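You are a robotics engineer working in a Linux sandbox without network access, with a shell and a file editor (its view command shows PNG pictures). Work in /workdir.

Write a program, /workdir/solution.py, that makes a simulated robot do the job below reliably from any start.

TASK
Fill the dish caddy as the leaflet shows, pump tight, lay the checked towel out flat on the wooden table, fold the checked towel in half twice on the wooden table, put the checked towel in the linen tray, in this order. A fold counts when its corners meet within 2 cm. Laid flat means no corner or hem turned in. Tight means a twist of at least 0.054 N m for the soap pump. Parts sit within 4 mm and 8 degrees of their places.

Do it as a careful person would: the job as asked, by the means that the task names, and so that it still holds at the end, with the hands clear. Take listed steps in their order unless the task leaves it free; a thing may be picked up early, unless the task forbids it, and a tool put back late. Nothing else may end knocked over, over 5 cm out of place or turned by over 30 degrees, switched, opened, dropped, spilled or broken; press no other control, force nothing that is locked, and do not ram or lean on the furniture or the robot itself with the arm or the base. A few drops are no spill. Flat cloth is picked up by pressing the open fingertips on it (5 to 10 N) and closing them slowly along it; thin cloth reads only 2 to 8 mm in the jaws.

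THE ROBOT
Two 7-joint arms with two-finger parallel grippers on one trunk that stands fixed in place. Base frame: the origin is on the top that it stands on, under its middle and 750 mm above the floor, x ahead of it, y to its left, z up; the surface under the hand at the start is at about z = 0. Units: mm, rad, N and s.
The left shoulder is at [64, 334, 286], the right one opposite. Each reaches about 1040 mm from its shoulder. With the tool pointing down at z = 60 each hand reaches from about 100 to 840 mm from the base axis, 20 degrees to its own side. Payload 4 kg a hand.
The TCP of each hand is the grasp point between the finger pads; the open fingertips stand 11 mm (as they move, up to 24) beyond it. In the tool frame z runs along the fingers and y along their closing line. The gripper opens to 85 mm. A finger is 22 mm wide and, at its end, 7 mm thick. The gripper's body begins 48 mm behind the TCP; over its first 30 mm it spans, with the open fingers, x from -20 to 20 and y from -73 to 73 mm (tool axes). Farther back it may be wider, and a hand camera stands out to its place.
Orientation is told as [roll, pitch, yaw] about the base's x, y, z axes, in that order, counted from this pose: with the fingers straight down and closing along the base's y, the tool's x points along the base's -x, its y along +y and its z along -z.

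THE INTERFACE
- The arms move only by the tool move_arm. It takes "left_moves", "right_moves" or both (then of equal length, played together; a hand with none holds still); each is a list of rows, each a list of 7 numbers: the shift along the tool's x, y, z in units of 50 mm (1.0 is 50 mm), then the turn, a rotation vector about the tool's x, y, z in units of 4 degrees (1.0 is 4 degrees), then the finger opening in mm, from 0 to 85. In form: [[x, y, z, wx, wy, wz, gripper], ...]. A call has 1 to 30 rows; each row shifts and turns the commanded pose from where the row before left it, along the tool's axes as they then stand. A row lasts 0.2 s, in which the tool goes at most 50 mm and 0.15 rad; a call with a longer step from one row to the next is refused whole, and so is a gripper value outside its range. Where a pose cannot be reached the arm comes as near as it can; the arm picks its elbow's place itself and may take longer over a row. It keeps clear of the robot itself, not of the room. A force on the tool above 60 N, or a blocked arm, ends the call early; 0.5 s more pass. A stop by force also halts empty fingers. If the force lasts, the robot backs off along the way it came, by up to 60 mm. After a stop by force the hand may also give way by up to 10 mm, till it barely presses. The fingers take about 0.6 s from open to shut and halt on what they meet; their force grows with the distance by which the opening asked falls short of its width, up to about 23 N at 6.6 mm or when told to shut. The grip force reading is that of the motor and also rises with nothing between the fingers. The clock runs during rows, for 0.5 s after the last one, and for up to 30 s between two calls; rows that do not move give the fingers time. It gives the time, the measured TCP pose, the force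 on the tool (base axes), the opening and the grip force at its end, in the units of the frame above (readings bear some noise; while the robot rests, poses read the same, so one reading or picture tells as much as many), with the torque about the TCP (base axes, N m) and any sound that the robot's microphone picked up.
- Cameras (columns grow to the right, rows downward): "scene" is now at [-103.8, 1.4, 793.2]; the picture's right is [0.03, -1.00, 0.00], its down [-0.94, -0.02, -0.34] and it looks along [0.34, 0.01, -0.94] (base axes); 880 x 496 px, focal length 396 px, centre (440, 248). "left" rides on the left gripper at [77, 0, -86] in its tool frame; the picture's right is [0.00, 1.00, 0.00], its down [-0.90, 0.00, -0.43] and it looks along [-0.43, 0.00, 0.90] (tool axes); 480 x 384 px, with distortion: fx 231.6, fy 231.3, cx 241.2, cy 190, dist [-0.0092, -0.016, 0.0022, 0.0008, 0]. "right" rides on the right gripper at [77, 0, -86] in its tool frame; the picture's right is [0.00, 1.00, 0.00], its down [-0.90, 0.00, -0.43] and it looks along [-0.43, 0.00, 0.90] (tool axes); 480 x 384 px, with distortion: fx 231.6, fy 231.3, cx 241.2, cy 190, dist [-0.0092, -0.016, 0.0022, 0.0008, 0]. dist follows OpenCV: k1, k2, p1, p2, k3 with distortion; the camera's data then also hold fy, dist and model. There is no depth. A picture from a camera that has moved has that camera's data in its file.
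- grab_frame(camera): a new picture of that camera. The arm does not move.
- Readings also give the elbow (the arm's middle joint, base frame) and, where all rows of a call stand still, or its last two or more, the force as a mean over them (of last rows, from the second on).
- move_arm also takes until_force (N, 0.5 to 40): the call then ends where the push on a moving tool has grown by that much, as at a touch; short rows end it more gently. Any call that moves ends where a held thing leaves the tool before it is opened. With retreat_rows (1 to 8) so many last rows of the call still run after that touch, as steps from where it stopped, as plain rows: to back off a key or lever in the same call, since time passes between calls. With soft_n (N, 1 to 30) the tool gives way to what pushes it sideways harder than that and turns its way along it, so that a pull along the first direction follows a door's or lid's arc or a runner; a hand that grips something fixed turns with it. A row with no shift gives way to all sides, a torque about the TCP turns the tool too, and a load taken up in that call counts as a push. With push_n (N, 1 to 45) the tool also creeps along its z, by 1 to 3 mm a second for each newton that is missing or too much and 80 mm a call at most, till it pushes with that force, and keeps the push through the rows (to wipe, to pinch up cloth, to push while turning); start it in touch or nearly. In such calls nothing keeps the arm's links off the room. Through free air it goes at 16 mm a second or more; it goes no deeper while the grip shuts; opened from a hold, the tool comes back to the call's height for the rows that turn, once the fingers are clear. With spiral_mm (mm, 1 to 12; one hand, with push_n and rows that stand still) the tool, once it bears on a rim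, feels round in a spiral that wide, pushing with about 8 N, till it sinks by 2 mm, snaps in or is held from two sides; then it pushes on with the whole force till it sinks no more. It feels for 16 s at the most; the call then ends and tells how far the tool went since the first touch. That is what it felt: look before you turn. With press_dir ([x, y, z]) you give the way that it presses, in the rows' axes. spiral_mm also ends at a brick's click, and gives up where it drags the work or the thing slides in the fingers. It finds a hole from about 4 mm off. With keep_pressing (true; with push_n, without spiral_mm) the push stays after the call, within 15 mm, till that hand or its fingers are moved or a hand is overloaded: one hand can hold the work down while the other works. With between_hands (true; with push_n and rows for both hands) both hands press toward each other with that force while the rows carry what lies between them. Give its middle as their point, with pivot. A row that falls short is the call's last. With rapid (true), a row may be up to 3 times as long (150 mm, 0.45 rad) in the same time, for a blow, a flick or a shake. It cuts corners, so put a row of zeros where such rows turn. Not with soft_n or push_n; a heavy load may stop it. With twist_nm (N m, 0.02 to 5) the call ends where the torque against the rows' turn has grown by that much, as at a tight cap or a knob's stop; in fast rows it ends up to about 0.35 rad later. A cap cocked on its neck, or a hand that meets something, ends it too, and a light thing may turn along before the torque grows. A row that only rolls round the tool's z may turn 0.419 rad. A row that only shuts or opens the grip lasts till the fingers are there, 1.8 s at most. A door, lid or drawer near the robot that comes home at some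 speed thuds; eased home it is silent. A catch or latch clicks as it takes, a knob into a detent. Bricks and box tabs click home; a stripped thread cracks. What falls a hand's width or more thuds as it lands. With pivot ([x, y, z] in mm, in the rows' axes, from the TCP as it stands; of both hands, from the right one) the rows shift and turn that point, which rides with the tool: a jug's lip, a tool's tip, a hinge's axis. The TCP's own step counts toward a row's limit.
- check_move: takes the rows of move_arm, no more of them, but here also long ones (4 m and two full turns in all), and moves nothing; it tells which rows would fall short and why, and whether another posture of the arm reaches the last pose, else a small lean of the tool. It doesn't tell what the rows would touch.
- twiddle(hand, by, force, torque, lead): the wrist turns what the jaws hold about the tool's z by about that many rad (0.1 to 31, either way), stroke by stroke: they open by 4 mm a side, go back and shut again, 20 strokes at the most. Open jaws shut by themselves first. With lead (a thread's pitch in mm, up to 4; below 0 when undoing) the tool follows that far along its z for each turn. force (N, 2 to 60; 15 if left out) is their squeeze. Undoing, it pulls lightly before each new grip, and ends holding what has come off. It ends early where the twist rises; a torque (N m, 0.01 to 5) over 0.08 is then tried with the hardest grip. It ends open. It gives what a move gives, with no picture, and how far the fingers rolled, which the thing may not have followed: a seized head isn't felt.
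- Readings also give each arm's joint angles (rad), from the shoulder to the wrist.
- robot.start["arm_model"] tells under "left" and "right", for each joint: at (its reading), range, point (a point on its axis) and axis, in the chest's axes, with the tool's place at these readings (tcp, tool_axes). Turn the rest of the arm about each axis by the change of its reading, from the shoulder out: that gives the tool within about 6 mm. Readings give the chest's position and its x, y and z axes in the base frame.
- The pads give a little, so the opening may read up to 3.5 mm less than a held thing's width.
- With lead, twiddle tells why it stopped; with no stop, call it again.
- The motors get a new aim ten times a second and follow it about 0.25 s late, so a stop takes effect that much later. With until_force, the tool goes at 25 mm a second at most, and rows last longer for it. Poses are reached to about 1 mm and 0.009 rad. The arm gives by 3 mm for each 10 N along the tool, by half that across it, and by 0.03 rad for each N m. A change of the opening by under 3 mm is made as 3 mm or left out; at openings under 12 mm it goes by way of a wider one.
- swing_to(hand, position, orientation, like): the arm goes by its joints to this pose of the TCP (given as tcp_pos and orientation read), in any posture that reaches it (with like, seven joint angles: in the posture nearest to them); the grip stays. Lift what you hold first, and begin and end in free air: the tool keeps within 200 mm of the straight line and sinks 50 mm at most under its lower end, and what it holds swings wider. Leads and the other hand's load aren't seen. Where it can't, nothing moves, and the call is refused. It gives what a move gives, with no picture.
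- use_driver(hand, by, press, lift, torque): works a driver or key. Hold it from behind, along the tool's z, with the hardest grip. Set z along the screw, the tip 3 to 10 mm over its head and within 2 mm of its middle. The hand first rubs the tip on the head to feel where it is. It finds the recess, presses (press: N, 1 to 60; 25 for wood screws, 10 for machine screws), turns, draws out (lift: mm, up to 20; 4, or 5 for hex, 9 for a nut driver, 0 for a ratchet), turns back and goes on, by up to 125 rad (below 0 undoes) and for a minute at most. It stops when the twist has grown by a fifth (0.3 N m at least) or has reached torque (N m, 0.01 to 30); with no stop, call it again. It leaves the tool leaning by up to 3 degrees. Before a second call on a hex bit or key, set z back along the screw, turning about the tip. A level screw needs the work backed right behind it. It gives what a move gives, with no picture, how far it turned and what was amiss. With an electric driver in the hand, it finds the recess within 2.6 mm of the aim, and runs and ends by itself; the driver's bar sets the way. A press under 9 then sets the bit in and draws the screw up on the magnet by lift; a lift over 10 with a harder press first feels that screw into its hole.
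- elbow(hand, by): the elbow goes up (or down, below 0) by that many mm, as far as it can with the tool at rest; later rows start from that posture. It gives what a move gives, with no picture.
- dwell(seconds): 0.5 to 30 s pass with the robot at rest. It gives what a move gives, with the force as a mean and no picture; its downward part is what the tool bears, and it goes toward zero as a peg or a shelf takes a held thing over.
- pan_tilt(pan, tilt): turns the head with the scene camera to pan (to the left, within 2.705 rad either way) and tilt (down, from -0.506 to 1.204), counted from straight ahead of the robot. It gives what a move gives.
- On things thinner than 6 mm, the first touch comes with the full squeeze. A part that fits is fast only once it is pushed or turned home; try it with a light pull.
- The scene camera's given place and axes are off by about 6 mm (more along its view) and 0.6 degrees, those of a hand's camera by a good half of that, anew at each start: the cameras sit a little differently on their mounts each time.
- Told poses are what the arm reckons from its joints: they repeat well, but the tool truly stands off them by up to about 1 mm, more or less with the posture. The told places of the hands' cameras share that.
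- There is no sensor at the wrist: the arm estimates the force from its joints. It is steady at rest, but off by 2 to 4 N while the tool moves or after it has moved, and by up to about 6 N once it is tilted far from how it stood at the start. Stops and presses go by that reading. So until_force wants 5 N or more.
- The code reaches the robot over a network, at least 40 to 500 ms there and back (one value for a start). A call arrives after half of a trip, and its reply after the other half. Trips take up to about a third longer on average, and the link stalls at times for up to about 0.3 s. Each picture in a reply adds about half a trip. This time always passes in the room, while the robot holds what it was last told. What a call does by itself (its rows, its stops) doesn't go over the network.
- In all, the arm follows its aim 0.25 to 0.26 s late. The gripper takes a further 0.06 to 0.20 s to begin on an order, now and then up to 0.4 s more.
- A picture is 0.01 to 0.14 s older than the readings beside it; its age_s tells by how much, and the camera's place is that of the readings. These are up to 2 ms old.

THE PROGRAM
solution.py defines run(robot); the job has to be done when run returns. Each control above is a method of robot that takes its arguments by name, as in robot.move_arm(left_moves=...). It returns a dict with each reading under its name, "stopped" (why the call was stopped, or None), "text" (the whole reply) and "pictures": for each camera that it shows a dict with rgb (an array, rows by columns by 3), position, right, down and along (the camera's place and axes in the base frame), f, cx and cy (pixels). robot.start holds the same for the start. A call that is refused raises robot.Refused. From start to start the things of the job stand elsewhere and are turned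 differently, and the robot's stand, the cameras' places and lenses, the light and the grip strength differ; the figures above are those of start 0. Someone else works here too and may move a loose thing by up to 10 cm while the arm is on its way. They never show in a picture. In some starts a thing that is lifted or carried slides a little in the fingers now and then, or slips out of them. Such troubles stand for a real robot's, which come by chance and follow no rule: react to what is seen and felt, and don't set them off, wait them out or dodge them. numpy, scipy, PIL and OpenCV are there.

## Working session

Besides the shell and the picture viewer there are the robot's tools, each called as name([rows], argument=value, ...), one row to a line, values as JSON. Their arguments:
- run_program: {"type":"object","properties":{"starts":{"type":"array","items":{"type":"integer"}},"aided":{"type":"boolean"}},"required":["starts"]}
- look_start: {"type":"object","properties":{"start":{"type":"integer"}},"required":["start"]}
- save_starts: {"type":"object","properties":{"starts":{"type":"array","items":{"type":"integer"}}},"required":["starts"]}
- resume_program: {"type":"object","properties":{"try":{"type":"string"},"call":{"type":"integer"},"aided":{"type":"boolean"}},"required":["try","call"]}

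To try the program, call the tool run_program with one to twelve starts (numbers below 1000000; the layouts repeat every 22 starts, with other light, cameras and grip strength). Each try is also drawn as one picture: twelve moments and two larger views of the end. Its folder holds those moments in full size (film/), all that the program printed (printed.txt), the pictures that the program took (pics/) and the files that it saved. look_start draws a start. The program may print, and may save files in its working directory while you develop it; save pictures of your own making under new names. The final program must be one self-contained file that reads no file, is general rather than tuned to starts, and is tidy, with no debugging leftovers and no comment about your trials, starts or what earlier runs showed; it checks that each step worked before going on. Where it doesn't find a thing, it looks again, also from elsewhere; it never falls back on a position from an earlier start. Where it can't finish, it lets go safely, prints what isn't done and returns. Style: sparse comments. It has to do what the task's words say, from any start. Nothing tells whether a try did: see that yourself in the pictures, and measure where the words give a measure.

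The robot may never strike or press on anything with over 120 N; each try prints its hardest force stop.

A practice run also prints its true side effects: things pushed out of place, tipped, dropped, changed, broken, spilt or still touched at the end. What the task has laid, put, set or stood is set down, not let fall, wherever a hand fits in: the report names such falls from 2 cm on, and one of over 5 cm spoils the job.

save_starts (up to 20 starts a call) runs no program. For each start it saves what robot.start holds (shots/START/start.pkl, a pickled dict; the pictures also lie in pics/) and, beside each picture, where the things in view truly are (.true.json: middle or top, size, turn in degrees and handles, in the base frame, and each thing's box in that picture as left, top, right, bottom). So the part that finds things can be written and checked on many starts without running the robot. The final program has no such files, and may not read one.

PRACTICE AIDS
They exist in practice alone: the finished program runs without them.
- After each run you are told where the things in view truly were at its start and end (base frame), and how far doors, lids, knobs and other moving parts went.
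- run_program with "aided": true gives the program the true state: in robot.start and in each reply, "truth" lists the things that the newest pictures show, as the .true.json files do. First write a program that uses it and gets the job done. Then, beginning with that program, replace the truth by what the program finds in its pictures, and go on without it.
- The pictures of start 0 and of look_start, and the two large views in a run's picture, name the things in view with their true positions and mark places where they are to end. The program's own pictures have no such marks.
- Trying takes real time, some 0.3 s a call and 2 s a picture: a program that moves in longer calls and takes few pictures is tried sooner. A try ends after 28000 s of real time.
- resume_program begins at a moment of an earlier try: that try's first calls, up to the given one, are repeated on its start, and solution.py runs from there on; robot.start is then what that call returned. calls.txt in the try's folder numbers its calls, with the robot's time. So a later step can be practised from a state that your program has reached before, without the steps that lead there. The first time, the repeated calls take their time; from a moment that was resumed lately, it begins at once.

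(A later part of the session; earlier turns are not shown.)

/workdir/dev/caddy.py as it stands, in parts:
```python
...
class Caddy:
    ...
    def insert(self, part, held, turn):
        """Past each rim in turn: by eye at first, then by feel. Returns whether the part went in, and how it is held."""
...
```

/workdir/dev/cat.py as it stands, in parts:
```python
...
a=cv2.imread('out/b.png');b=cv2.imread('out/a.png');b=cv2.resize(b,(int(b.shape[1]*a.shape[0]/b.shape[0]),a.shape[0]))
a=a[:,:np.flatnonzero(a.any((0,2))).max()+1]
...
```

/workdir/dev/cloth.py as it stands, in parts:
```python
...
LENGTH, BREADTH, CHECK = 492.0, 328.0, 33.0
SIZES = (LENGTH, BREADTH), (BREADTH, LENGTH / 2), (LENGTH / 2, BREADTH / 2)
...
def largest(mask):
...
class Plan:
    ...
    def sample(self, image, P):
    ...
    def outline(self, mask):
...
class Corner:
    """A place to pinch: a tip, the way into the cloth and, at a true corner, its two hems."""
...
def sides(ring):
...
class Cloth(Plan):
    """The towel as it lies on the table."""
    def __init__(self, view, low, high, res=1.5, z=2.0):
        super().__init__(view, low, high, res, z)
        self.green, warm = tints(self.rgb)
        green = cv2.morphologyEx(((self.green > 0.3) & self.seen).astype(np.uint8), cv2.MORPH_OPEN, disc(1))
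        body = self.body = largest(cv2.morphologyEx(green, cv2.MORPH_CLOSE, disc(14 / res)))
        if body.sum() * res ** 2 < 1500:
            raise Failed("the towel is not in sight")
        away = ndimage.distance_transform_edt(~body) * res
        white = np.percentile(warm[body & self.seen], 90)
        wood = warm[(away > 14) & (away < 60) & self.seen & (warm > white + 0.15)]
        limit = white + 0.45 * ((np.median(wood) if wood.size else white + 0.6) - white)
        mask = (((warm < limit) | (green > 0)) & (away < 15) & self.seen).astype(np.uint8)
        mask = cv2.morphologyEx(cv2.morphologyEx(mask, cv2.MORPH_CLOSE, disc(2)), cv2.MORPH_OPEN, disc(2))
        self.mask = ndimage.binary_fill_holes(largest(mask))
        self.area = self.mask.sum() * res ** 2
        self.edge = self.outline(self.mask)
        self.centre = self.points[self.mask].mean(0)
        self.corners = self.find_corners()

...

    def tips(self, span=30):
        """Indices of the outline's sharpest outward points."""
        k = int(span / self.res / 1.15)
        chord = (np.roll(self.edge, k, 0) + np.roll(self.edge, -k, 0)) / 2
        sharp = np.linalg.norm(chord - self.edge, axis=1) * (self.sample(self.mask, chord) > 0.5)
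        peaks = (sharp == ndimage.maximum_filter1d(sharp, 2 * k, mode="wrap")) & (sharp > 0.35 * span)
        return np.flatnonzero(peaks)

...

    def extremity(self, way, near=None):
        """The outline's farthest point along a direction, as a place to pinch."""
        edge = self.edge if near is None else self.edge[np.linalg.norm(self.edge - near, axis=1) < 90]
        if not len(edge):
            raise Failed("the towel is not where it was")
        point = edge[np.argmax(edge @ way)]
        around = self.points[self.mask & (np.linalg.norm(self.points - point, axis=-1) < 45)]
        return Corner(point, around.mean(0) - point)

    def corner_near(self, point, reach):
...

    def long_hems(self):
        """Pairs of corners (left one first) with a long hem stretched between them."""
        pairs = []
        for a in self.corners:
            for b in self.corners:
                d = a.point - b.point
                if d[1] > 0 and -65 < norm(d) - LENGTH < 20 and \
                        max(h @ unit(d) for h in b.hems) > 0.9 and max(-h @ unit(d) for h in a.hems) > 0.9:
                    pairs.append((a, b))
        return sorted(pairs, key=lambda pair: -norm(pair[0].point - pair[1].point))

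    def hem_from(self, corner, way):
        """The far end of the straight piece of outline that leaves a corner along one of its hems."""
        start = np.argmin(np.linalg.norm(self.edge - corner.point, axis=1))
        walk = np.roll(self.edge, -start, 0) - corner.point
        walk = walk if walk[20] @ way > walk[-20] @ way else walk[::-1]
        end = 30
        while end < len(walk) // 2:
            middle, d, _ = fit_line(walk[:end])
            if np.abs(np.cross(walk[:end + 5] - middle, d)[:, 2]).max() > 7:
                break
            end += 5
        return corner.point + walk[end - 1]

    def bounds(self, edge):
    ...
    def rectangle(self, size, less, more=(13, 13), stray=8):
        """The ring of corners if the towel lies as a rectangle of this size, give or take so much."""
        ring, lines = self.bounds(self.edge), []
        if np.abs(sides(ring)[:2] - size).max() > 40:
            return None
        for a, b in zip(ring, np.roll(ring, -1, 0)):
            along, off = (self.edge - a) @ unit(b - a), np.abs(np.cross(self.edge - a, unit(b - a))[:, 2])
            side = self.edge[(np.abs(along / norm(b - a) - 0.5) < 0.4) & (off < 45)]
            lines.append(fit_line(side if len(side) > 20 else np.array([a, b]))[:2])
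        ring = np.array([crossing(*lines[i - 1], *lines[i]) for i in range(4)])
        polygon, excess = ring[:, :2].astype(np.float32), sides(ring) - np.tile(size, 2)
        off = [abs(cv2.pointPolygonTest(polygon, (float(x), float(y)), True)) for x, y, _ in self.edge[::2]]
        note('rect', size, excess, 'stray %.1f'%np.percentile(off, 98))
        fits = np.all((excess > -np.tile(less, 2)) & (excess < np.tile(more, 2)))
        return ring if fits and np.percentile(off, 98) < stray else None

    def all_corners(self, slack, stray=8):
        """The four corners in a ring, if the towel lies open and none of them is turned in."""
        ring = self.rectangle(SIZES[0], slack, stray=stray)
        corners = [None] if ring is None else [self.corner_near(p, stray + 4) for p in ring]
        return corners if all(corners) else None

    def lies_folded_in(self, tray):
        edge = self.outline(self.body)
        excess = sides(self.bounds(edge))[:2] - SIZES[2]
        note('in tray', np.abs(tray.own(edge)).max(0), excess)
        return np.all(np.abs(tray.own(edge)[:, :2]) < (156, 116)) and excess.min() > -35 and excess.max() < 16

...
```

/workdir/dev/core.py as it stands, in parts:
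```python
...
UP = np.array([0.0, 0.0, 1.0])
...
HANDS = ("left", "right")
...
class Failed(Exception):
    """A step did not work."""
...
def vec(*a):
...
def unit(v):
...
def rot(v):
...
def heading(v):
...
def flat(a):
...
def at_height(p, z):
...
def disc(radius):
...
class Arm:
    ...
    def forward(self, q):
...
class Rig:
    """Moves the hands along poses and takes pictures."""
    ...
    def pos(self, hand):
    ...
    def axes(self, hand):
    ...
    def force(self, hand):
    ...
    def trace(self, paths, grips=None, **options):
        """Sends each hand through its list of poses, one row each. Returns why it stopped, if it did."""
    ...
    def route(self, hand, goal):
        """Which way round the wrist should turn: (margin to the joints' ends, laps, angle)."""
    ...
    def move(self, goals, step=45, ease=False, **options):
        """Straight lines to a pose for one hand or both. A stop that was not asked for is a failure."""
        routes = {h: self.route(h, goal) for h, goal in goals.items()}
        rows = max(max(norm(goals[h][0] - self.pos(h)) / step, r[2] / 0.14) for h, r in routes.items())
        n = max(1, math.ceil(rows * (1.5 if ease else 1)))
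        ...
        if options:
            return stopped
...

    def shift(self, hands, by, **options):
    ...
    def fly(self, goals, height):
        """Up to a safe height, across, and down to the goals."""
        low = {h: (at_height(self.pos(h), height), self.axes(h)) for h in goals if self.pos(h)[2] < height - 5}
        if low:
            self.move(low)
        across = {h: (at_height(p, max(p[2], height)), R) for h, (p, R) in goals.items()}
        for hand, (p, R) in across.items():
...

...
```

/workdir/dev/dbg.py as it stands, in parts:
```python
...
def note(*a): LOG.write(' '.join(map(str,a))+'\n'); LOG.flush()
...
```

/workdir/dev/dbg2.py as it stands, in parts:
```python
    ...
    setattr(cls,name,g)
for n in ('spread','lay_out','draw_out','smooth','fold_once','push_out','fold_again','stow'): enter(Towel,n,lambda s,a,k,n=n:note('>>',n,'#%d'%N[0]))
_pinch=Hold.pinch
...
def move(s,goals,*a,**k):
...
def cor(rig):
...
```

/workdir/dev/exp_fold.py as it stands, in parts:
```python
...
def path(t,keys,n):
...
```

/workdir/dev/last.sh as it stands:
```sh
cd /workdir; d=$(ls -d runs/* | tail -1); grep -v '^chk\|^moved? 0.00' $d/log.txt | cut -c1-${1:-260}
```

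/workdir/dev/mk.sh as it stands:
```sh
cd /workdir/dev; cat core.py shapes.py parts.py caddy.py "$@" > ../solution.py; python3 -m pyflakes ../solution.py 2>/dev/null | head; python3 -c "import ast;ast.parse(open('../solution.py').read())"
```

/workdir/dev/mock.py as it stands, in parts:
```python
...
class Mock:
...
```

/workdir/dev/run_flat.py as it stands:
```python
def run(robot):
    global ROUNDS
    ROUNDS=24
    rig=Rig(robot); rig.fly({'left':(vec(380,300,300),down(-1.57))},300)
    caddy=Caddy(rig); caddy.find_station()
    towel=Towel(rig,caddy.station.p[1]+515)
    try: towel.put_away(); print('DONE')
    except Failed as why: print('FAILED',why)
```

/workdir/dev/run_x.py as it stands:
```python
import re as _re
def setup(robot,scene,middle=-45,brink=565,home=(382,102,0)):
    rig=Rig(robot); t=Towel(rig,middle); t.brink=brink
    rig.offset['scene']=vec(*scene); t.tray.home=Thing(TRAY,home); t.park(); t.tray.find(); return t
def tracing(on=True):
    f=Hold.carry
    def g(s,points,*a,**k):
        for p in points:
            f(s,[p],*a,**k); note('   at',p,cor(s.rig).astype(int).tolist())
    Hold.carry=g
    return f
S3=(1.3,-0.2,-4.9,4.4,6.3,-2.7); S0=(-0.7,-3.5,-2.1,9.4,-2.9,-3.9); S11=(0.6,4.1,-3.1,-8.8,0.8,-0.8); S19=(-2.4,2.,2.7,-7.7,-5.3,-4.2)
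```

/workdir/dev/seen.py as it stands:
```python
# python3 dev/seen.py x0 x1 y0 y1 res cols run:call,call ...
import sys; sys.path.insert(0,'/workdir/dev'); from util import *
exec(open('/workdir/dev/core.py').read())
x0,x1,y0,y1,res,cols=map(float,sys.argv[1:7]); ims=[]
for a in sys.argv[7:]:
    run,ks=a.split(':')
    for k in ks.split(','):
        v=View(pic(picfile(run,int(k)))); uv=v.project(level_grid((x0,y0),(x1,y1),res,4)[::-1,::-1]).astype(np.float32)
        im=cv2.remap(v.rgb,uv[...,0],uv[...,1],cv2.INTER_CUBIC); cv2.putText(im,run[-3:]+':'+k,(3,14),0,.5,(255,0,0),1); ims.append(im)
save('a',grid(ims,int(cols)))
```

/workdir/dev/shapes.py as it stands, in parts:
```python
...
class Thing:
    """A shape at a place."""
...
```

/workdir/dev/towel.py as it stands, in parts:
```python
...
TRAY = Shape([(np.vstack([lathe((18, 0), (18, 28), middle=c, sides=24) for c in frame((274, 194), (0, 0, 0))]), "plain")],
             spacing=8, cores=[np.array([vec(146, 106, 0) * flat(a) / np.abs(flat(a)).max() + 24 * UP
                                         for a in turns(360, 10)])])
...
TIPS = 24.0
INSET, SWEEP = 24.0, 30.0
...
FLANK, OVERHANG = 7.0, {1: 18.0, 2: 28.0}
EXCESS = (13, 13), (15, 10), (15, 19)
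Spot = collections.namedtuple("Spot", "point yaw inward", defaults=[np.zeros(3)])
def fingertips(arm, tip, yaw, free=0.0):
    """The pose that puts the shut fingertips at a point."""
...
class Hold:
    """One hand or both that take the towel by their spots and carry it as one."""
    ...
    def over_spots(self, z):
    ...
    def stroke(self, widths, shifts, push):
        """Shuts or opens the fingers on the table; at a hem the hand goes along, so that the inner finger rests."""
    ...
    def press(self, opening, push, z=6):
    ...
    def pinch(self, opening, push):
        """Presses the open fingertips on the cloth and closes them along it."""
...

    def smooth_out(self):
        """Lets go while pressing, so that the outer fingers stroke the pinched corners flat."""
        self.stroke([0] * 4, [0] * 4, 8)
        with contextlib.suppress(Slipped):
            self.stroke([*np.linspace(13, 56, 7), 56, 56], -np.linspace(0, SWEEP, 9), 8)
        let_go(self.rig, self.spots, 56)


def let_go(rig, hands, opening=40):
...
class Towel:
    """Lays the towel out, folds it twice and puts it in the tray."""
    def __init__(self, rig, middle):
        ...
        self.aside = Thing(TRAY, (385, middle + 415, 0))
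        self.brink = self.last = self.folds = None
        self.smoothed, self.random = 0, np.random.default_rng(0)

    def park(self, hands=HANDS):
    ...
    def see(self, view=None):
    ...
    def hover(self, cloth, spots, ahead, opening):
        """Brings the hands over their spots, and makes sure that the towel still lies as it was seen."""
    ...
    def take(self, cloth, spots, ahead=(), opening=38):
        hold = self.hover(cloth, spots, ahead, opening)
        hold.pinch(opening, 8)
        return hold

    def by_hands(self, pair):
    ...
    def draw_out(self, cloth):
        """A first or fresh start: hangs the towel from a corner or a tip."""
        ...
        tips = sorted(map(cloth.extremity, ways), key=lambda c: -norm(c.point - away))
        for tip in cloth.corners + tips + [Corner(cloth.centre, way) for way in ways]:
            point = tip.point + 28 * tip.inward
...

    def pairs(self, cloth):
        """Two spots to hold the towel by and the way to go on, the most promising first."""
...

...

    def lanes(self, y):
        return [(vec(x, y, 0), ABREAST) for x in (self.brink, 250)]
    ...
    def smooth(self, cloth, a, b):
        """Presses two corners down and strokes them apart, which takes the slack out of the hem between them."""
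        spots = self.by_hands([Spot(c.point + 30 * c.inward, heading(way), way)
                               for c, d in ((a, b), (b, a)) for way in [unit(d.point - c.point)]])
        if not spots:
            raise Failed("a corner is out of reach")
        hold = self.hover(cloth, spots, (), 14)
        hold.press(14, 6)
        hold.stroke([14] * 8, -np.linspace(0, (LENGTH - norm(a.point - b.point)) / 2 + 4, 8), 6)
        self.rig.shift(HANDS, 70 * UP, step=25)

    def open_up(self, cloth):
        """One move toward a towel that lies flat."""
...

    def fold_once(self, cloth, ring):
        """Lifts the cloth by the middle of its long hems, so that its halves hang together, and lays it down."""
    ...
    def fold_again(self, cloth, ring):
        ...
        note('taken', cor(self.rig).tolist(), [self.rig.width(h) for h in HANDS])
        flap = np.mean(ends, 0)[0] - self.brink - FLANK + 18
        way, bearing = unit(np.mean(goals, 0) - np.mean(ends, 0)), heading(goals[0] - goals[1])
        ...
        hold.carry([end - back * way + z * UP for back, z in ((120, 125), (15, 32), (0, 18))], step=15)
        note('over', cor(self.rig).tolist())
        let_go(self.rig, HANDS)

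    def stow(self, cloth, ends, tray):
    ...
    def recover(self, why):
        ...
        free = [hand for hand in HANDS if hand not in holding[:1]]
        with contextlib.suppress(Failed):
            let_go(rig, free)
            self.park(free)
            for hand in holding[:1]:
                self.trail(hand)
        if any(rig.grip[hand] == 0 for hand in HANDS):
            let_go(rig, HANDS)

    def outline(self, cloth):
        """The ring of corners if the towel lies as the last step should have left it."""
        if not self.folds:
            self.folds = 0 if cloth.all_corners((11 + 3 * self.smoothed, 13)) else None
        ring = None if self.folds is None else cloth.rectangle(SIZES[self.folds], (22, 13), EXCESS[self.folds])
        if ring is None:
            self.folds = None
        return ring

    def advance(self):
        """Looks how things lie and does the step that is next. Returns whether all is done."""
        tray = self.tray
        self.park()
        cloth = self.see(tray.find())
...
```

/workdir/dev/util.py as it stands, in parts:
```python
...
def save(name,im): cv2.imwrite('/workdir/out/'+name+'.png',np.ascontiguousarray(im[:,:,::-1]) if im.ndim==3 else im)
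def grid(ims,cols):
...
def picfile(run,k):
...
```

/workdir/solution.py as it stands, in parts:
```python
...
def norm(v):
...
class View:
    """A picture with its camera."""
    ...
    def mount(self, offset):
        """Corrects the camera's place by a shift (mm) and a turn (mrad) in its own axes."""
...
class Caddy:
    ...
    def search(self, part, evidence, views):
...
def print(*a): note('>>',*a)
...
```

resume_program(try="085_start3", call=343, aided=true)

```text
start 3: the program ran to its end; ended at 720 s after 31 calls; force stops 0; side effects: towel tray was pushed out of place; picture: runs/087_start3/film.png
truly, at the start (base frame, mm): drip cup middle [534.0, -581.0, 21.0], turned 169.0 degrees; palm brush middle [490.0, -471.0, 41.0], turned 161.0 degrees; dish sponge middle [383.0, -666.0, 34.0], turned -89.0 degrees; soap flask middle [347.0, -552.0, 57.0], turned -79.0 degrees; soap pump middle [364.0, -459.0, 20.0], turned -35.0 degrees; checked towel middle [300.0, -263.0, 20.0], its own corners [[348.0, -368.0, 1.0], [397.0, -266.0, 5.0], [168.0, -212.0, 1.0], [266.0, -254.0, 15.0]], 23% lying open; wooden table top [165.0, -230.0, 0.0], turned -90.0 degrees; towel tray top [306.0, 130.0, 4.0], turned 64.0 degrees; caddy leaflet middle [38.0, -662.0, 133.0], turned 101.0 degrees; dish caddy middle [260.0, -560.0, 22.0], turned 90.0 degrees; caddy board middle [365.0, -560.0, 35.0], turned 90.0 degrees; linen tray middle [306.0, 130.0, 14.0], turned 64.0 degrees
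truly, at the end (base frame, mm): drip cup middle [534.0, -581.0, 21.0], turned 169.0 degrees; palm brush middle [490.0, -471.0, 41.0], turned 161.0 degrees; dish sponge middle [383.0, -666.0, 34.0], turned -89.0 degrees; soap flask middle [347.0, -552.0, 57.0], turned -79.0 degrees; soap pump middle [364.0, -459.0, 20.0], turned -35.0 degrees; checked towel middle [375.0, -37.0, 2.0], its own corners [[524.0, 213.0, 1.0], [277.0, 193.0, 13.0], [280.0, -262.0, 29.0], [519.0, -249.0, 15.0]], 87% lying open; wooden table top [165.0, -230.0, 0.0], turned -90.0 degrees; towel tray top [388.0, 369.0, 4.0], turned 90.0 degrees; linen tray middle [388.0, 369.0, 14.0], turned 90.0 degrees; caddy board middle [365.0, -560.0, 35.0], turned 90.0 degrees; dish caddy middle [260.0, -560.0, 22.0], turned 90.0 degrees; caddy leaflet middle [38.0, -662.0, 133.0], turned 101.0 degrees
```

```bash
cd /workdir; sh dev/last.sh; cat dev/cat.py; python3 dev/seen.py 170 620 -340 260 1.2 1 087:-2; python3 - <<'E'
import sys; sys.path.insert(0,'/workdir/dev'); from util import *
save('a',grid([cv2.imread('/workdir/out/a.png')[:,:,::-1],pic(picfile('087',-1))['rgb']],2))
E
```

```text
see #3 t679 a1.00 [[550, -282], [542, 203], [212, 201]] TRUE [[215, 201, 8], [543, 207, 3], [552, -278, 10], [242, -255, 1]] 0.99 10.0
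>> spread #3
pinch #10 l[530. 178.] y181 w2.4/32.8 r[ 534. -259.] y187 w2.1/37.4
stretched 426
see #15 t702 a0.74 [] TRUE [[584, 214, 1], [338, 181, 16], [336, -255, 20], [583, -245, 13]] 0.84 34.0
see #17 t703 a0.78 [] TRUE [[546, 213, 1], [299, 177, 14], [297, -253, 19], [541, -250, 15]] 0.85 32.0
see #19 t704 a0.78 [] TRUE [[525, 213, 1], [277, 177, 15], [276, -252, 17], [519, -249, 15]] 0.85 33.0
see #25 t713 a0.88 [[527, 211]] TRUE [[524, 213, 1], [277, 193, 13], [280, -262, 29], [519, -249, 15]] 0.87 29.0
import cv2,numpy as np
a=cv2.imread('out/b.png');b=cv2.imread('out/a.png');b=cv2.resize(b,(int(b.shape[1]*a.shape[0]/b.shape[0]),a.shape[0]))
a=a[:,:np.flatnonzero(a.any((0,2))).max()+1]
cv2.imwrite('out/a.png',np.hstack([a,b]))
```

View /workdir/out/a.png

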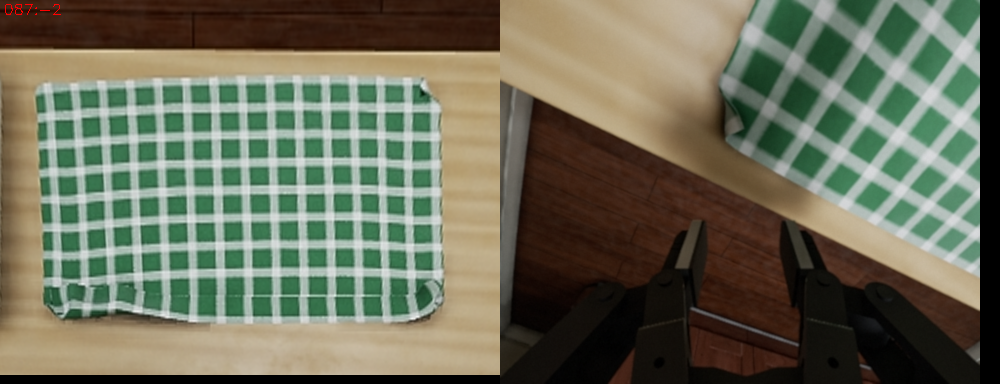

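```bash
cd /workdir; tail -3 runs/087_start3/calls.txt; cat >> dev/run_x.py <<'E'
def sweep(t,corner,out,z=4.0,lean=0.0,a=70,b=15):
    rig=t.rig; hand='left' if corner[1]>t.middle else 'right'; arm=rig.arm[hand]
    hold=Hold(rig,{hand:Spot(corner-a*out,heading(out)+math.pi/2)}); yaw=hold.twist[hand]
    def pose(s,z):
        p,R=fingertips(arm,at_height(corner+s*out,z),yaw)
        tip=p+TIPS*R[:,2]; R=rot(lean*np.cross(out,UP))@R; p=tip-TIPS*R[:,2]
        return p+UP*(11*abs(R[2,0])+7*abs(R[2,1])),R
    rig.grip[hand]=0; rig.fly({hand:pose(-a,40)},120); rig.move({hand:pose(-a,z)},step=15); f=rig.force(hand)
    rig.move({hand:pose(b,z)},step=10); note('swept',f,rig.force(hand),cor(rig).astype(int).tolist()); rig.shift([hand],60*UP)
E
cat > dev/e12.py <<'E'
def run(robot):
    t=setup(robot,S3); c=t.see()
    sweep(t,vec(548,-278,0),unit([1,-1,0]))
    sweep(t,vec(218,208,0),unit([-1,1,0]),a=110)
    sweep(t,vec(218,-278,0),unit([-1,-1,0]),a=110)
    t.park(); t.see()
    sweep(t,vec(218,-35,0),unit([-1,0,0]),a=100)
    t.park(); t.see()
E
sh dev/mk.sh cloth.py towel.py dbg.py dbg2.py run_x.py e12.py
```

```text
372 716.7 s grab_frame
373 717.7 s move_arm
374 720.2 s move_arm
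```

resume_program(try="087_start3", call=374, aided=true)

```text
start 3: the program ran to its end; ended at 783 s after 37 calls; force stops 0; side effects: towel tray was pushed out of place; picture: runs/088_start3/film.png
truly, at the start (base frame, mm): drip cup middle [534.0, -581.0, 21.0], turned 169.0 degrees; palm brush middle [490.0, -471.0, 41.0], turned 161.0 degrees; dish sponge middle [383.0, -666.0, 34.0], turned -89.0 degrees; soap flask middle [347.0, -552.0, 57.0], turned -79.0 degrees; soap pump middle [364.0, -459.0, 20.0], turned -35.0 degrees; checked towel middle [300.0, -263.0, 20.0], its own corners [[348.0, -368.0, 1.0], [397.0, -266.0, 5.0], [168.0, -212.0, 1.0], [266.0, -254.0, 15.0]], 23% lying open; wooden table top [165.0, -230.0, 0.0], turned -90.0 degrees; towel tray top [306.0, 130.0, 4.0], turned 64.0 degrees; caddy leaflet middle [38.0, -662.0, 133.0], turned 101.0 degrees; dish caddy middle [260.0, -560.0, 22.0], turned 90.0 degrees; caddy board middle [365.0, -560.0, 35.0], turned 90.0 degrees; linen tray middle [306.0, 130.0, 14.0], turned 64.0 degrees
truly, at the end (base frame, mm): drip cup middle [534.0, -581.0, 21.0], turned 169.0 degrees; palm brush middle [490.0, -471.0, 41.0], turned 161.0 degrees; dish sponge middle [383.0, -666.0, 34.0], turned -89.0 degrees; soap flask middle [347.0, -552.0, 57.0], turned -79.0 degrees; soap pump middle [364.0, -459.0, 20.0], turned -35.0 degrees; checked towel middle [396.0, -85.0, 2.0], its own corners [[538.0, 165.0, 1.0], [298.0, 124.0, 9.0], [252.0, -340.0, 2.0], [578.0, -304.0, 19.0]], 96% lying open; wooden table top [165.0, -230.0, 0.0], turned -90.0 degrees; towel tray top [388.0, 369.0, 4.0], turned 90.0 degrees; linen tray middle [388.0, 369.0, 14.0], turned 90.0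 degrees; caddy board middle [365.0, -560.0, 35.0], turned 90.0 degrees; dish caddy middle [260.0, -560.0, 22.0], turned 90.0 degrees; caddy leaflet middle [38.0, -662.0, 133.0], turned 101.0 degrees
```

```bash
cd /workdir; sh dev/last.sh; python3 dev/seen.py 170 620 -340 260 1.2 2 088:-3,-1
```

```text
see #3 t722 a0.88 [[526, 211]] TRUE [[524, 213, 1], [277, 193, 13], [280, -262, 29], [519, -249, 15]] 0.87 29.0
swept [ 0.1 -0.7 -0.3] [-0.7  0.1  1. ] [[542, 186, 1], [296, 166, 11], [299, -292, 33], [566, -304, 14]]
swept [-2.1  0.7  2.1] [ 0.9 -2.2  1. ] [[546, 177, 1], [284, 159, 23], [311, -298, 34], [565, -305, 74]]
swept [-0.3 -0.4  0.9] [ 0.9 -1.1 -0.2] [[551, 167, 1], [290, 146, 24], [325, -312, 34], [585, -310, 19]]
see #28 t766 a0.91 [[589, -323], [553, 164]] TRUE [[551, 167, 1], [290, 146, 24], [325, -312, 34], [585, -310, 19]] 0.89 34.0
swept [-0.6  0.2  0.9] [0.5 0.6 0.9] [[538, 165, 1], [298, 124, 9], [252, -340, 2], [578, -304, 19]]
see #37 t783 a0.97 [[249, -341], [584, -314], [540, 164]] TRUE [[538, 165, 1], [298, 124, 9], [252, -340, 2], [578, -304, 19]] 0.96 27.0
```

View /workdir/out/a.png

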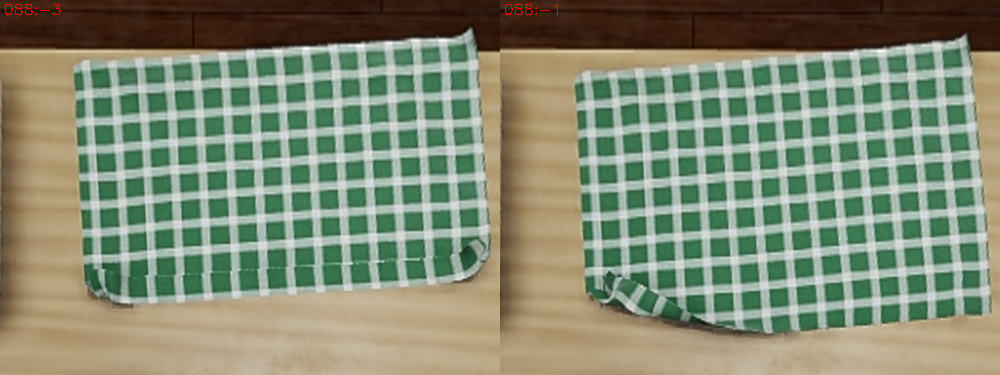

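```bash
cd /workdir/dev; python3 - <<'E'
s=open('cloth.py').read()
s=s.replace('''    def tips(self, span=30):''','''    def uncovered(self, a, b, across):
        """How much of the strip beside the line from a to b shows checks that run along that line (up to 1)."""
        gx, gy = np.gradient(self.green)
        fourfold = (gx * gx + gy * gy) * np.exp(4j * (np.arctan2(gy, gx) - heading(b - a))) * self.mask
        strip = a + np.linspace(0.05, 0.85, 200)[:, None, None] * (b - a) + np.arange(14, 54, 2)[:, None] * across
        aligned, total = (self.sample(image, strip).reshape(8, -1).sum(1) for image in (fourfold.real, abs(fourfold)))
        return float(np.mean(aligned / (total + 1e-6)))

    def tips(self, span=30):''')
open('cloth.py','w').write(s)
E
sh mk.sh cloth.py towel.py; cat > t26.py <<'E'
import sys,time,re; sys.path.insert(0,'/workdir/dev'); from util import *
exec(open('/workdir/solution.py').read()); note=lambda *a:None
for run in ('085_start0','085_start3','085_start11','085_start19'):
    L=open(f'/workdir/runs/{run}/log.txt').read().split('\n'); off=vec(*map(float,re.findall(r'-?\d+\.\d*',[l for l in L if l.startswith('scene')][0])[:6]))
    for l in L:
        m=re.match(r'>> (spread|lay_out|draw_out) #(\d+)',l)
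        if not m or (run=='085_start3' and int(m[2])>300): continue
        v=View(pic(picfile(run,int(m[2])))); v.mount(off); c=Cloth(v,(100,-440),(625,360)); out=[]
        T=np.array(eval(re.search(r'TRUE (\[\[.*?\]\])',[x for x in L if x.startswith('see #'+m[2]+' ')][0])[1]))
        for k in c.corners:
            for i in (0,1):
                along,across=k.hems[i],k.hems[1-i]
                ends=[('h',c.hem_from(k,along))]+[('t',c.edge[j]) for j in c.tips()]
                for kind,e in ends:
                    d=e-k.point
                    if 348<norm(d)<507 and unit(d)@along>.96:
                        n=lambda p:(int(np.argmin(np.linalg.norm((T-p)[:,:2],axis=1))),int(np.linalg.norm((T-p)[:,:2],axis=1).min()))
                        out.append(f'{kind}{n(k.point)[0]}-{n(e)[0]}({n(e)[1]}) L{norm(d):.0f} v{c.uncovered(k.point,e,across):.2f}')
        if out: print(run[4:],m[2],m[1],out)
E
python3 t26.py
```

```text
start0 77 draw_out ['t3-0(66) L376 v-0.00']
start0 128 spread ['t2-1(2) L398 v0.07']
start0 168 spread ['t2-1(10) L443 v0.04', 't2-1(9) L444 v0.05', 't0-3(70) L413 v0.58', 't0-3(76) L399 v0.59', 't0-3(77) L398 v0.59']
start0 191 spread ['t2-1(3) L477 v0.27']
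start0 232 spread ['t2-1(85) L385 v0.33', 't2-1(120) L353 v0.41', 't2-1(123) L351 v0.42', 't2-1(6) L450 v0.12', 't0-3(55) L427 v0.60', 't0-3(79) L396 v0.55', 't0-3(80) L395 v0.55', 't0-3(81) L394 v0.54']
start0 249 spread ['t0-3(55) L421 v0.59', 't0-3(83) L385 v0.53']
start0 265 spread ['t2-1(7) L457 v0.01', 't0-3(55) L420 v0.58', 't0-3(77) L391 v0.55', 't0-3(77) L390 v0.54']
start0 282 spread ['t2-1(8) L460 v0.01', 't0-3(55) L425 v0.55', 't0-3(77) L396 v0.54', 't0-3(78) L396 v0.54']
start3 57 spread ['t1-3(75) L371 v0.18']
start3 79 spread ['h1-2(7) L424 v0.56', 't1-2(25) L456 v0.58', 't1-2(26) L457 v0.58', 't1-2(126) L495 v0.32', 't1-2(128) L496 v0.31']
start3 103 spread ['h2-0(65) L439 v0.23']
start3 125 lay_out ['h1-2(13) L479 v0.61', 't1-2(5) L477 v0.64', 't1-2(80) L490 v0.48', 'h2-1(12) L477 v0.63', 't2-1(9) L477 v0.64']
start3 262 spread ['t1-2(2) L463 v-0.04']
start3 286 lay_out ['h2-1(6) L487 v0.57', 't2-1(6) L487 v0.57', 't2-1(7) L488 v0.57', 't2-1(8) L488 v0.57', 'h1-2(3) L488 v0.55', 't1-2(3) L488 v0.55', 'h0-3(74) L376 v0.61', 't0-3(38) L475 v0.62']
start11 74 spread ['t3-0(53) L419 v0.38', 't1-2(29) L375 v-0.22', 't1-2(28) L377 v-0.22', 't1-2(19) L405 v-0.27', 't1-2(21) L405 v-0.27']
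start11 96 lay_out ['t3-0(52) L457 v0.50', 't2-1(4) L477 v0.40', 'h1-2(33) L448 v0.39', 't1-2(6) L477 v0.41']
start19 56 spread ['t2-0(92) L469 v0.23']
start19 86 spread ['t3-0(7) L419 v0.53', 't3-0(85) L451 v0.45', 't3-0(87) L450 v0.44', 't1-2(21) L463 v-0.38']
start19 108 lay_out ['h2-1(6) L484 v0.60', 't2-1(3) L489 v0.59', 'h1-2(4) L490 v0.60', 't1-2(3) L490 v0.60']
start19 125 spread ['h3-0(8) L483 v0.70', 't3-0(4) L492 v0.69', 'h2-1(4) L462 v0.61', 't2-1(6) L463 v0.60', 'h0-3(37) L459 v0.71', 't0-3(5) L490 v0.71', 't0-3(3) L493 v0.70']
start19 139 lay_out ['h3-0(5) L460 v0.70', 't3-0(31) L485 v0.63', 'h2-1(16) L467 v0.69', 't2-1(8) L480 v0.68', 'h1-2(3) L481 v0.67', 't1-2(3) L481 v0.67']
```

```bash
cd /workdir/dev; cat > t27.py <<'E'
import sys,time,re; sys.path.insert(0,'/workdir/dev'); from util import *
exec(open('/workdir/solution.py').read()); note=lambda *a:None
ims=[]
for a in sys.argv[2:]:
    run,ks=a.split(':'); L=open(glob.glob(f'/workdir/runs/{run}*/log.txt')[0]).read().split('\n'); S=[l for l in L if l.startswith('scene')]
    for k in ks.split(','):
        v=View(pic(picfile(run,int(k))))
        if S: v.mount(vec(*map(float,re.findall(r'-?\d+\.\d*',S[0])[:6])))
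        c=Cloth(v,(100,-440),(625,360)); im=c.rgb.copy(); ix=lambda p:tuple(int(x) for x in ((p[:2]-c.low)/c.res)[::-1])
        for p in c.edge: im[ix(p)[::-1]]=(255,0,0)
        for i in c.tips(): cv2.circle(im,ix(c.edge[i]),3,(0,0,255),1)
        for q in c.corners: cv2.circle(im,ix(q.point),7,(255,0,255),1)
        im=im[::-1,::-1][:300,40:].copy(); cv2.putText(im,run[-3:]+':'+k,(3,14),0,.5,(255,255,0),1); ims.append(im)
save('a',grid(ims,int(sys.argv[1])))
E
python3 t27.py 3 085_start0:168,77 085_start3:262
```

```text
(no output)
```

View /workdir/out/a.png

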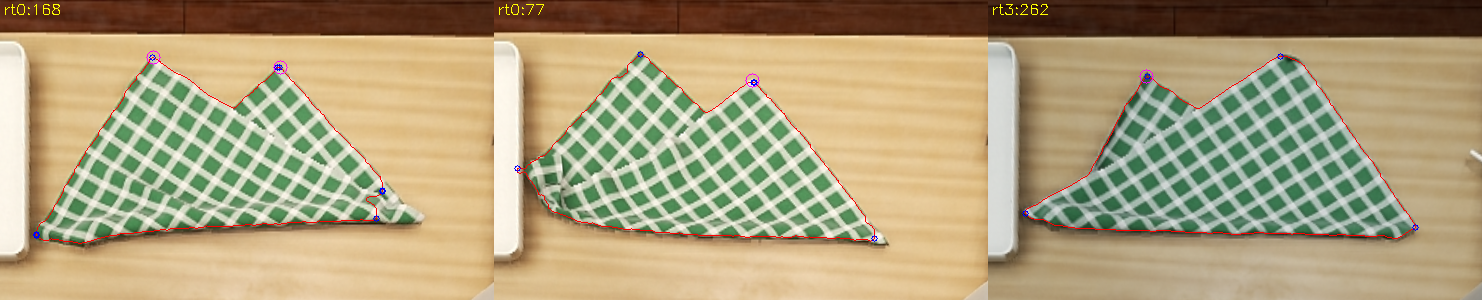

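```bash
cd /workdir/dev; python3 - <<'E'
s=open('cloth.py').read()
a=s.index("        green = cv2.morphologyEx(((self.green > 0.3)"); b=s.index("        away = ndimage")
s=s[:a]+'''        least = 0.3
        for _ in range(2):
            green = cv2.morphologyEx(((self.green > least) & self.seen).astype(np.uint8), cv2.MORPH_OPEN, disc(1))
            body = self.body = largest(cv2.morphologyEx(green, cv2.MORPH_CLOSE, disc(14 / res)))
            if body.sum() * res ** 2 < 1500:
                raise Failed("the towel is not in sight")
            least = min(np.percentile(self.green[body], 8) + 0.13, 0.3)
'''+s[b:]
open('cloth.py','w').write(s)
E
sh mk.sh cloth.py towel.py; python3 t27.py 4 085_start0:168,77,232,191 085_start19:125,86,207 085_start11:74
```

```text
(no output)
```

View /workdir/out/a.png

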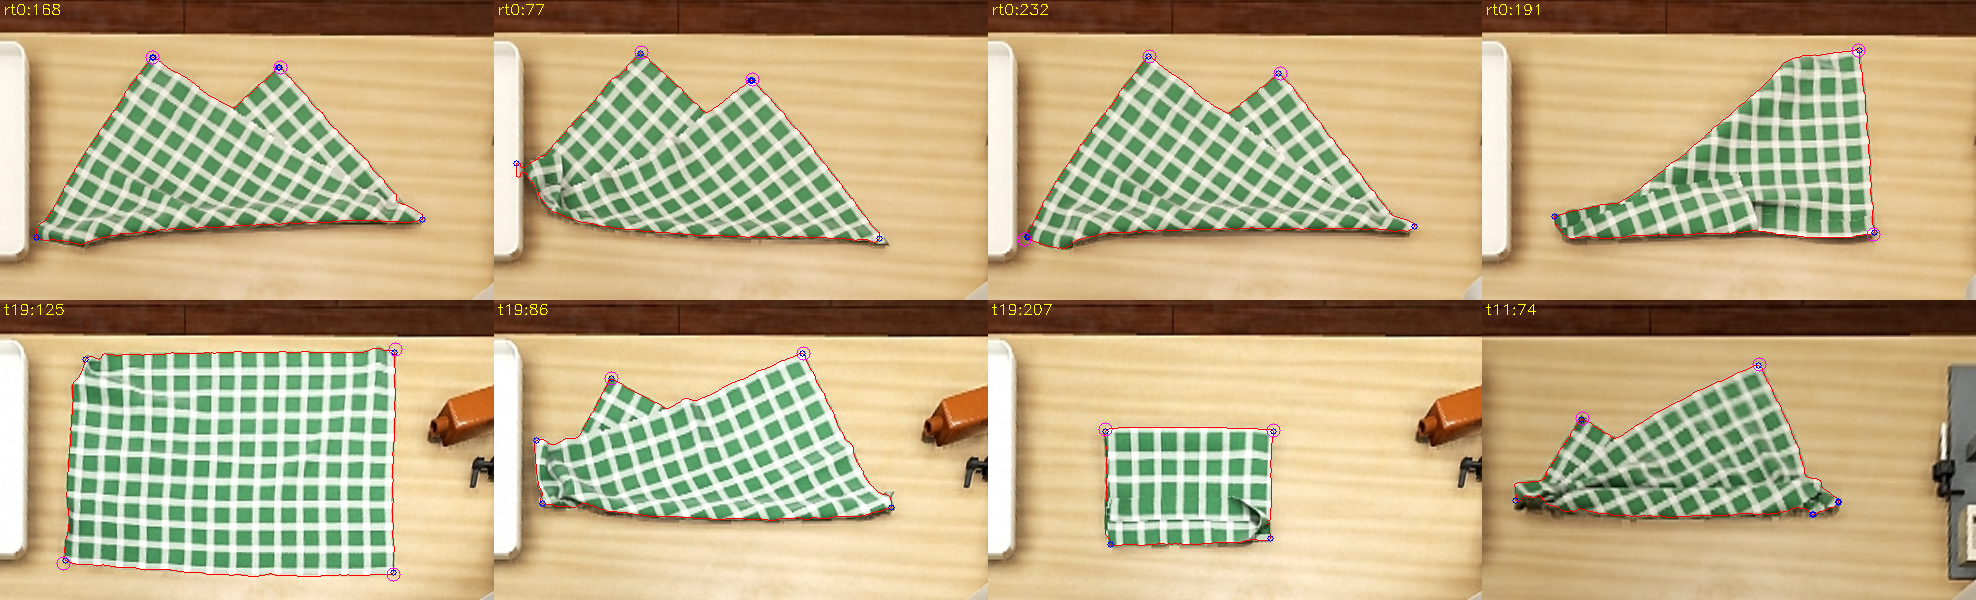

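```bash
cd /workdir/dev; python3 - <<'E'
s=open('cloth.py').read()
a=s.index("    def long_hems(self):"); b=s.index("    def hem_from(")
s=s[:a]+'''    def long_hems(self):
        """Pairs of places between which a long hem seems to lie uncovered, the likeliest first."""
        tips = [self.extremity(self.edge[i] - self.around(self.edge[i]), self.edge[i]) for i in self.tips()
                if not self.corner_near(self.edge[i], 20)]
        pairs = [*itertools.combinations(self.corners + tips, 2),
                 *((corner, self.hem_from(corner, k)) for corner in self.corners for k in (0, 1))]
        found = []
        for a, b in pairs:
            span = b.point - a.point
            true = [max(hem @ unit(way) for hem in c.hems) for c, way in ((a, span), (b, -span)) if c.hems]
            if (350 if true else 400) < norm(span) < LENGTH + 20 and min(true, default=1) > 0.93:
                shown = max(self.uncovered(a.point, b.point, np.cross(unit(span), side * UP)) for side in (1, -1))
                if shown > 0.33:
                    found.append((shown + 0.3 * len(true) + norm(span) / LENGTH, a, b))
        return [pair for _, *pair in sorted(found, key=lambda f: -f[0])]

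'''+s[b:]
a=s.index("    def hem_from("); b=s.index("        start = np.argmin(")
s=s[:a]+'''    def hem_from(self, corner, k):
        """A place near the far end of the straight piece of outline that leaves a corner along one of its hems."""
        way, across = corner.hems[k], corner.hems[1 - k]
'''+s[b:]
s=s.replace("        return corner.point + walk[end - 1]\n","        return Corner(corner.point + walk[end - 1] - 20 * way + 15 * across, across - way)\n")
s=s.replace('''        around = self.points[self.mask & (np.linalg.norm(self.points - point, axis=-1) < 45)]
        return Corner(point, around.mean(0) - point)
''','''        return Corner(point, self.around(point) - point)
''')
s=s.replace('''    def extremity(self, way, near=None):
        """The outline's farthest point along a direction, as a place to pinch."""
        edge = self.edge if near is None else self.edge[np.linalg.norm(self.edge - near, axis=1) < 90]
        if not len(edge):
            raise Failed("the towel is not where it was")
        point = edge[np.argmax(edge @ way)]
        return Corner(point, self.around(point) - point)
''','''    def tip_at(self, point):
        around = self.points[self.mask & (np.linalg.norm(self.points - point, axis=-1) < 45)]
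        return Corner(point, around.mean(0) - point)

    def extremity(self, way):
        return self.tip_at(self.edge[np.argmax(self.edge @ way)])
''')
s=s.replace('''        tips = [self.extremity(self.edge[i] - self.around(self.edge[i]), self.edge[i]) for i in self.tips()
                if not self.corner_near(self.edge[i], 20)]
''','''        tips = [self.tip_at(point) for point in self.edge[self.tips()] if not self.corner_near(point, 20)]
''')
a=s.index("    def all_corners("); b=s.index("    def lies_folded_in")
s=s[:a]+'''    def flaws(self, points, reach=11):
        """Those of these places at which no corner lies flat."""
        return [p for p in points if not self.corner_near(p, reach)]

'''+s[b:]
s=s.replace("if np.abs(sides(ring)[:2] - size).max() > 40:","if np.abs(sides(ring)[:2] - size).max() > 70:")
open('cloth.py','w').write(s)

s=open('towel.py').read()
a=s.index("    def pairs(self, cloth):"); b=s.index("    def lanes(self")
s=s[:a]+'''    def by_ends(self, a, b):
        """How to go on with a hem or a diagonal, and the spots to hold it by."""
        whole, pair = a.hems and b.hems and norm(a.point - b.point) > LENGTH - 65, []
        for end, other in ((a, b), (b, a)):
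            way = unit(other.point - end.point)
            if end.hems:
                along, across = sorted(end.hems, key=lambda hem: -hem @ way)
                pair.append(Spot(end.point + INSET * along + 13 * across, heading(along) + math.pi / 2, along) if whole else
                            Spot(end.point + 20 * along + 30 * across, heading(along)))
            else:
                way = unit(end.inward + way)
                pair.append(Spot(end.point + 28 * way, heading(way)))
        return self.lay_out if whole else self.spread, self.by_hands(pair)

'''+s[b:]
a=s.index("    def open_up(self, cloth):"); b=s.index("    def fold_once(")
s=s[:a]+'''    def skim(self, cloth, corner):
        """One hand holds the cloth down while the other skims outward over a corner, which turns back a flap."""
        rig, way = self.rig, unit(np.sign(corner - cloth.centre) * (1, 1, 0))
        hand, other = HANDS[::1 if way[1] > 0 else -1]
        yaw = heading(way) + math.pi / 2
        hold = self.hover(cloth, {hand: Spot(corner - 75 * way, yaw), other: Spot(corner - 290 * way, yaw)}, (), 14)
        rig.move(hold.over_spots(9), step=25)
        rig.trace({other: [rig.pose(other)] * 6}, push_n=8, keep_pressing=True)
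        for reach in (-75, -30, 15):
            p, R = fingertips(rig.arm[hand], at_height(corner + reach * way, 3.5), hold.twist[hand] + hold.bearing)
            rig.move({hand: (p + UP * (11 * abs(R[2, 0]) + 14 * abs(R[2, 1])), R)}, step=10)
        rig.shift(HANDS, 70 * UP, step=25)

    def open_up(self, cloth):
        """One move toward a towel that lies flat."""
        ring, options = cloth.rectangle(SIZES[0], (45, 65), (18, 18), 25), []
        if ring is not None:
            near, far = sorted((ring[:2], ring[2:]), key=lambda hem: hem[:, 0].sum())
            unrolled = sides(ring).min() > BREADTH - 18
            flaws = cloth.flaws([*far, *near] if unrolled else far)
            if self.touches < 3 and (flaws or unrolled):
                self.touches += 1
                if flaws:
                    return self.skim(cloth, flaws[self.touches % len(flaws) - 1])
                return self.smooth(cloth, *min(near, far, key=lambda hem: norm(hem[0] - hem[1])))
            if flaws and unrolled:
                # A flap that skimming leaves lies underneath: spreading by the far hem turns the towel over.
                options = [(self.spread, self.by_ends(*(Corner(p, cloth.centre - p) for p in far))[1])]
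        self.touches, self.hangs = 0, self.hangs + 1
        hull = cloth.edge[spatial.ConvexHull(cloth.edge[:, :2]).vertices]
        a, b = max(itertools.combinations(hull, 2), key=lambda pair: norm(pair[0] - pair[1]))
        pairs = cloth.long_hems() + [(cloth.tip_at(a), cloth.tip_at(b))] * int(norm(a - b) > 400)
        options = [option for option in options + [self.by_ends(*pair) for pair in pairs] if option[1]]
        if not options or self.hangs > (6 if ring is None else 10):
            return self.draw_out(cloth)
        go_on, spots = options[self.misses // 2 % len(options)]
        return go_on(cloth, spots)

'''+s[b:]
s=s.replace('''        spots = self.by_hands([Spot(c.point + 30 * c.inward, heading(way), way)
                               for c, d in ((a, b), (b, a)) for way in [unit(d.point - c.point)]])
        if not spots:
            raise Failed("a corner is out of reach")
        hold = self.hover(cloth, spots, (), 14)
        hold.press(14, 6)
        hold.stroke([14] * 8, -np.linspace(0, (LENGTH - norm(a.point - b.point)) / 2 + 4, 8), 6)
''','''        a, b = sorted((a, b), key=lambda p: -p[1])
        spots = {hand: Spot(p + 21 * way + 21 * unit(cloth.centre - (a + b) / 2), heading(way), way)
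                 for hand, p, way in zip(HANDS, (a, b), (unit(b - a), unit(a - b)))}
        hold = self.hover(cloth, spots, (), 14)
        hold.press(14, 6)
        hold.stroke([14] * 8, -np.linspace(0, (LENGTH - norm(a - b)) / 2 + 4, 8), 6)
''')
s=s.replace('''        hold.pinch(opening, 8)
        return hold''','''        self.misses += 1
        hold.pinch(opening, min(6 + 2 * self.misses, 12))
        self.misses = 0
        return hold''')
s=s.replace("self.smoothed, self.random = 0, np.random.default_rng(0)","self.touches = self.hangs = self.misses = 0\n        self.random = np.random.default_rng(0)")
s=s.replace('''        self.folds = None
        rig.move({hand: fingertips(arm, at_height(rig.pos(hand), 280), heading(-rig.axes(hand)[:, 0]))})
''','''        self.folds, self.hangs = None, 0
        rig.fly({hand: fingertips(arm, vec(400, rig.pos(hand)[1], 330), -side * 2.2)}, 280)
''')
s=s.replace('''        for tip in cloth.corners + tips + [''','''        for tip in cloth.corners * (self.misses < 2) + tips + [''')
a=s.index("    def outline(self, cloth):"); b=s.index("    def advance(self):")
s=s[:a]+'''    def outline(self, cloth):
        """The ring of corners if the towel lies flat, or as the last fold should have left it."""
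        if self.folds:
            ring = cloth.rectangle(SIZES[self.folds], (22, 13), EXCESS[self.folds])
            loose = [] if ring is None else sorted(ring, key=lambda p: -p[1] if self.folds == 1 else p[0])[:2]
            note('loose flaws', cloth.flaws(loose))
            if ring is not None:
                return ring
        ring = cloth.rectangle(SIZES[0], (11 + 3 * self.touches, 13), EXCESS[0])
        self.folds = None if ring is None or cloth.flaws(ring) else 0
        return ring

'''+s[b:]
s=s.replace("self.brink - FLANK + 18","self.brink - FLANK + 28")
s=s.replace('''        note('over', cor(self.rig).tolist())
        let_go(self.rig, HANDS)
''','''        note('over', cor(self.rig).tolist())
        hold.wipe_off(way)
''')
s=s.replace('''    def smooth_out(self):''','''    def wipe_off(self, way):
        """Lets go while moving on, so that the edge which stands in the fingers falls forward."""
        rig = self.rig
        with contextlib.suppress(Slipped):
            rig.trace({hand: [(rig.pos(hand) + shift * way, rig.axes(hand)) for shift in (0, 0, 5, 10, 15, 20, 30, 40, 50)]
                       for hand in self.spots}, [13, 20, 30, 40, 40, 40, 40, 40, 40])
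        let_go(rig, self.spots)

    def smooth_out(self):''')
s=s.replace('''        if any(rig.grip[hand] == 0 for hand in HANDS):
            let_go(rig, HANDS)
''','''        with contextlib.suppress(Failed):
            if any(rig.grip[hand] == 0 for hand in HANDS):
                let_go(rig, HANDS)
''')
s=s.replace('''    with contextlib.suppress(Slipped):
        rig.shift(hands, 70 * UP, step=25)
''','''    with contextlib.suppress(Slipped):
        rig.shift([hand for hand in hands if rig.pos(hand)[2] < 200], 70 * UP, step=25)
''')
open('towel.py','w').write(s)
s=open('core.py').read()
s=s.replace('''        routes = {h: self.route(h, goal) for h, goal in goals.items()}
''','''        if not goals:
            return None
        routes = {h: self.route(h, goal) for h, goal in goals.items()}
''')
s=s.replace('''        low = {h: (at_height(self.pos(h), height), self.axes(h)) for h in goals if self.pos(h)[2] < height - 5}
        if low:
            self.move(low)
''','''        self.move({h: (at_height(self.pos(h), height), self.axes(h)) for h in goals if self.pos(h)[2] < height - 5})
''')
open('core.py','w').write(s)
s=open('dbg2.py').read()
s=s.replace("'smooth','fold_once'","'smooth','skim','fold_once'")
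open('dbg2.py','w').write(s)
E
cat > t23.py <<'E'
from mock import *
import mock,time,glob,re
def go(run,k,**st):
    t0=time.time(); L=open(glob.glob(f'/workdir/runs/{run}*/log.txt')[0]).read().split('\n'); S=[l for l in L if l.startswith('scene')]
    rig=Rig(Mock([picfile(run,k)[9:]])); t=Towel(rig,5 if run.endswith('t11') else -45); t.brink=566; t.tray.home=Thing(TRAY,(382,102,0)); t.__dict__.update(st)
    if S: rig.offset['scene']=vec(*map(float,re.findall(r'-?\d+\.\d*',S[0])[:6]))
    note('---',run,k)
    try: t.advance()
    except Failed as e: note('FAILED',e)
for a in sys.argv[1:]:
    run,ks,*st=a.split(':')
    for k in ks.split(','): go(run,int(k),**eval('dict(%s)'%''.join(st)))
print(''.join(l[:150]+'\n' for l in open('log.txt').read().split('\n') if not re.match('chk|moved|see|rect|in tray',l)))
E
sh mk.sh cloth.py towel.py dbg.py dbg2.py run_flat.py;  python3 t23.py 085_start0:77,168,191,232 085_start3:57,79,103,125,144,159,262,286,343 085_start3:343:touches=3 085_start19:86,125 085_start11:74,96 087:-2 085_start3:177:folds=1 085_start19:207:folds=2
```

```text
(no output)
```

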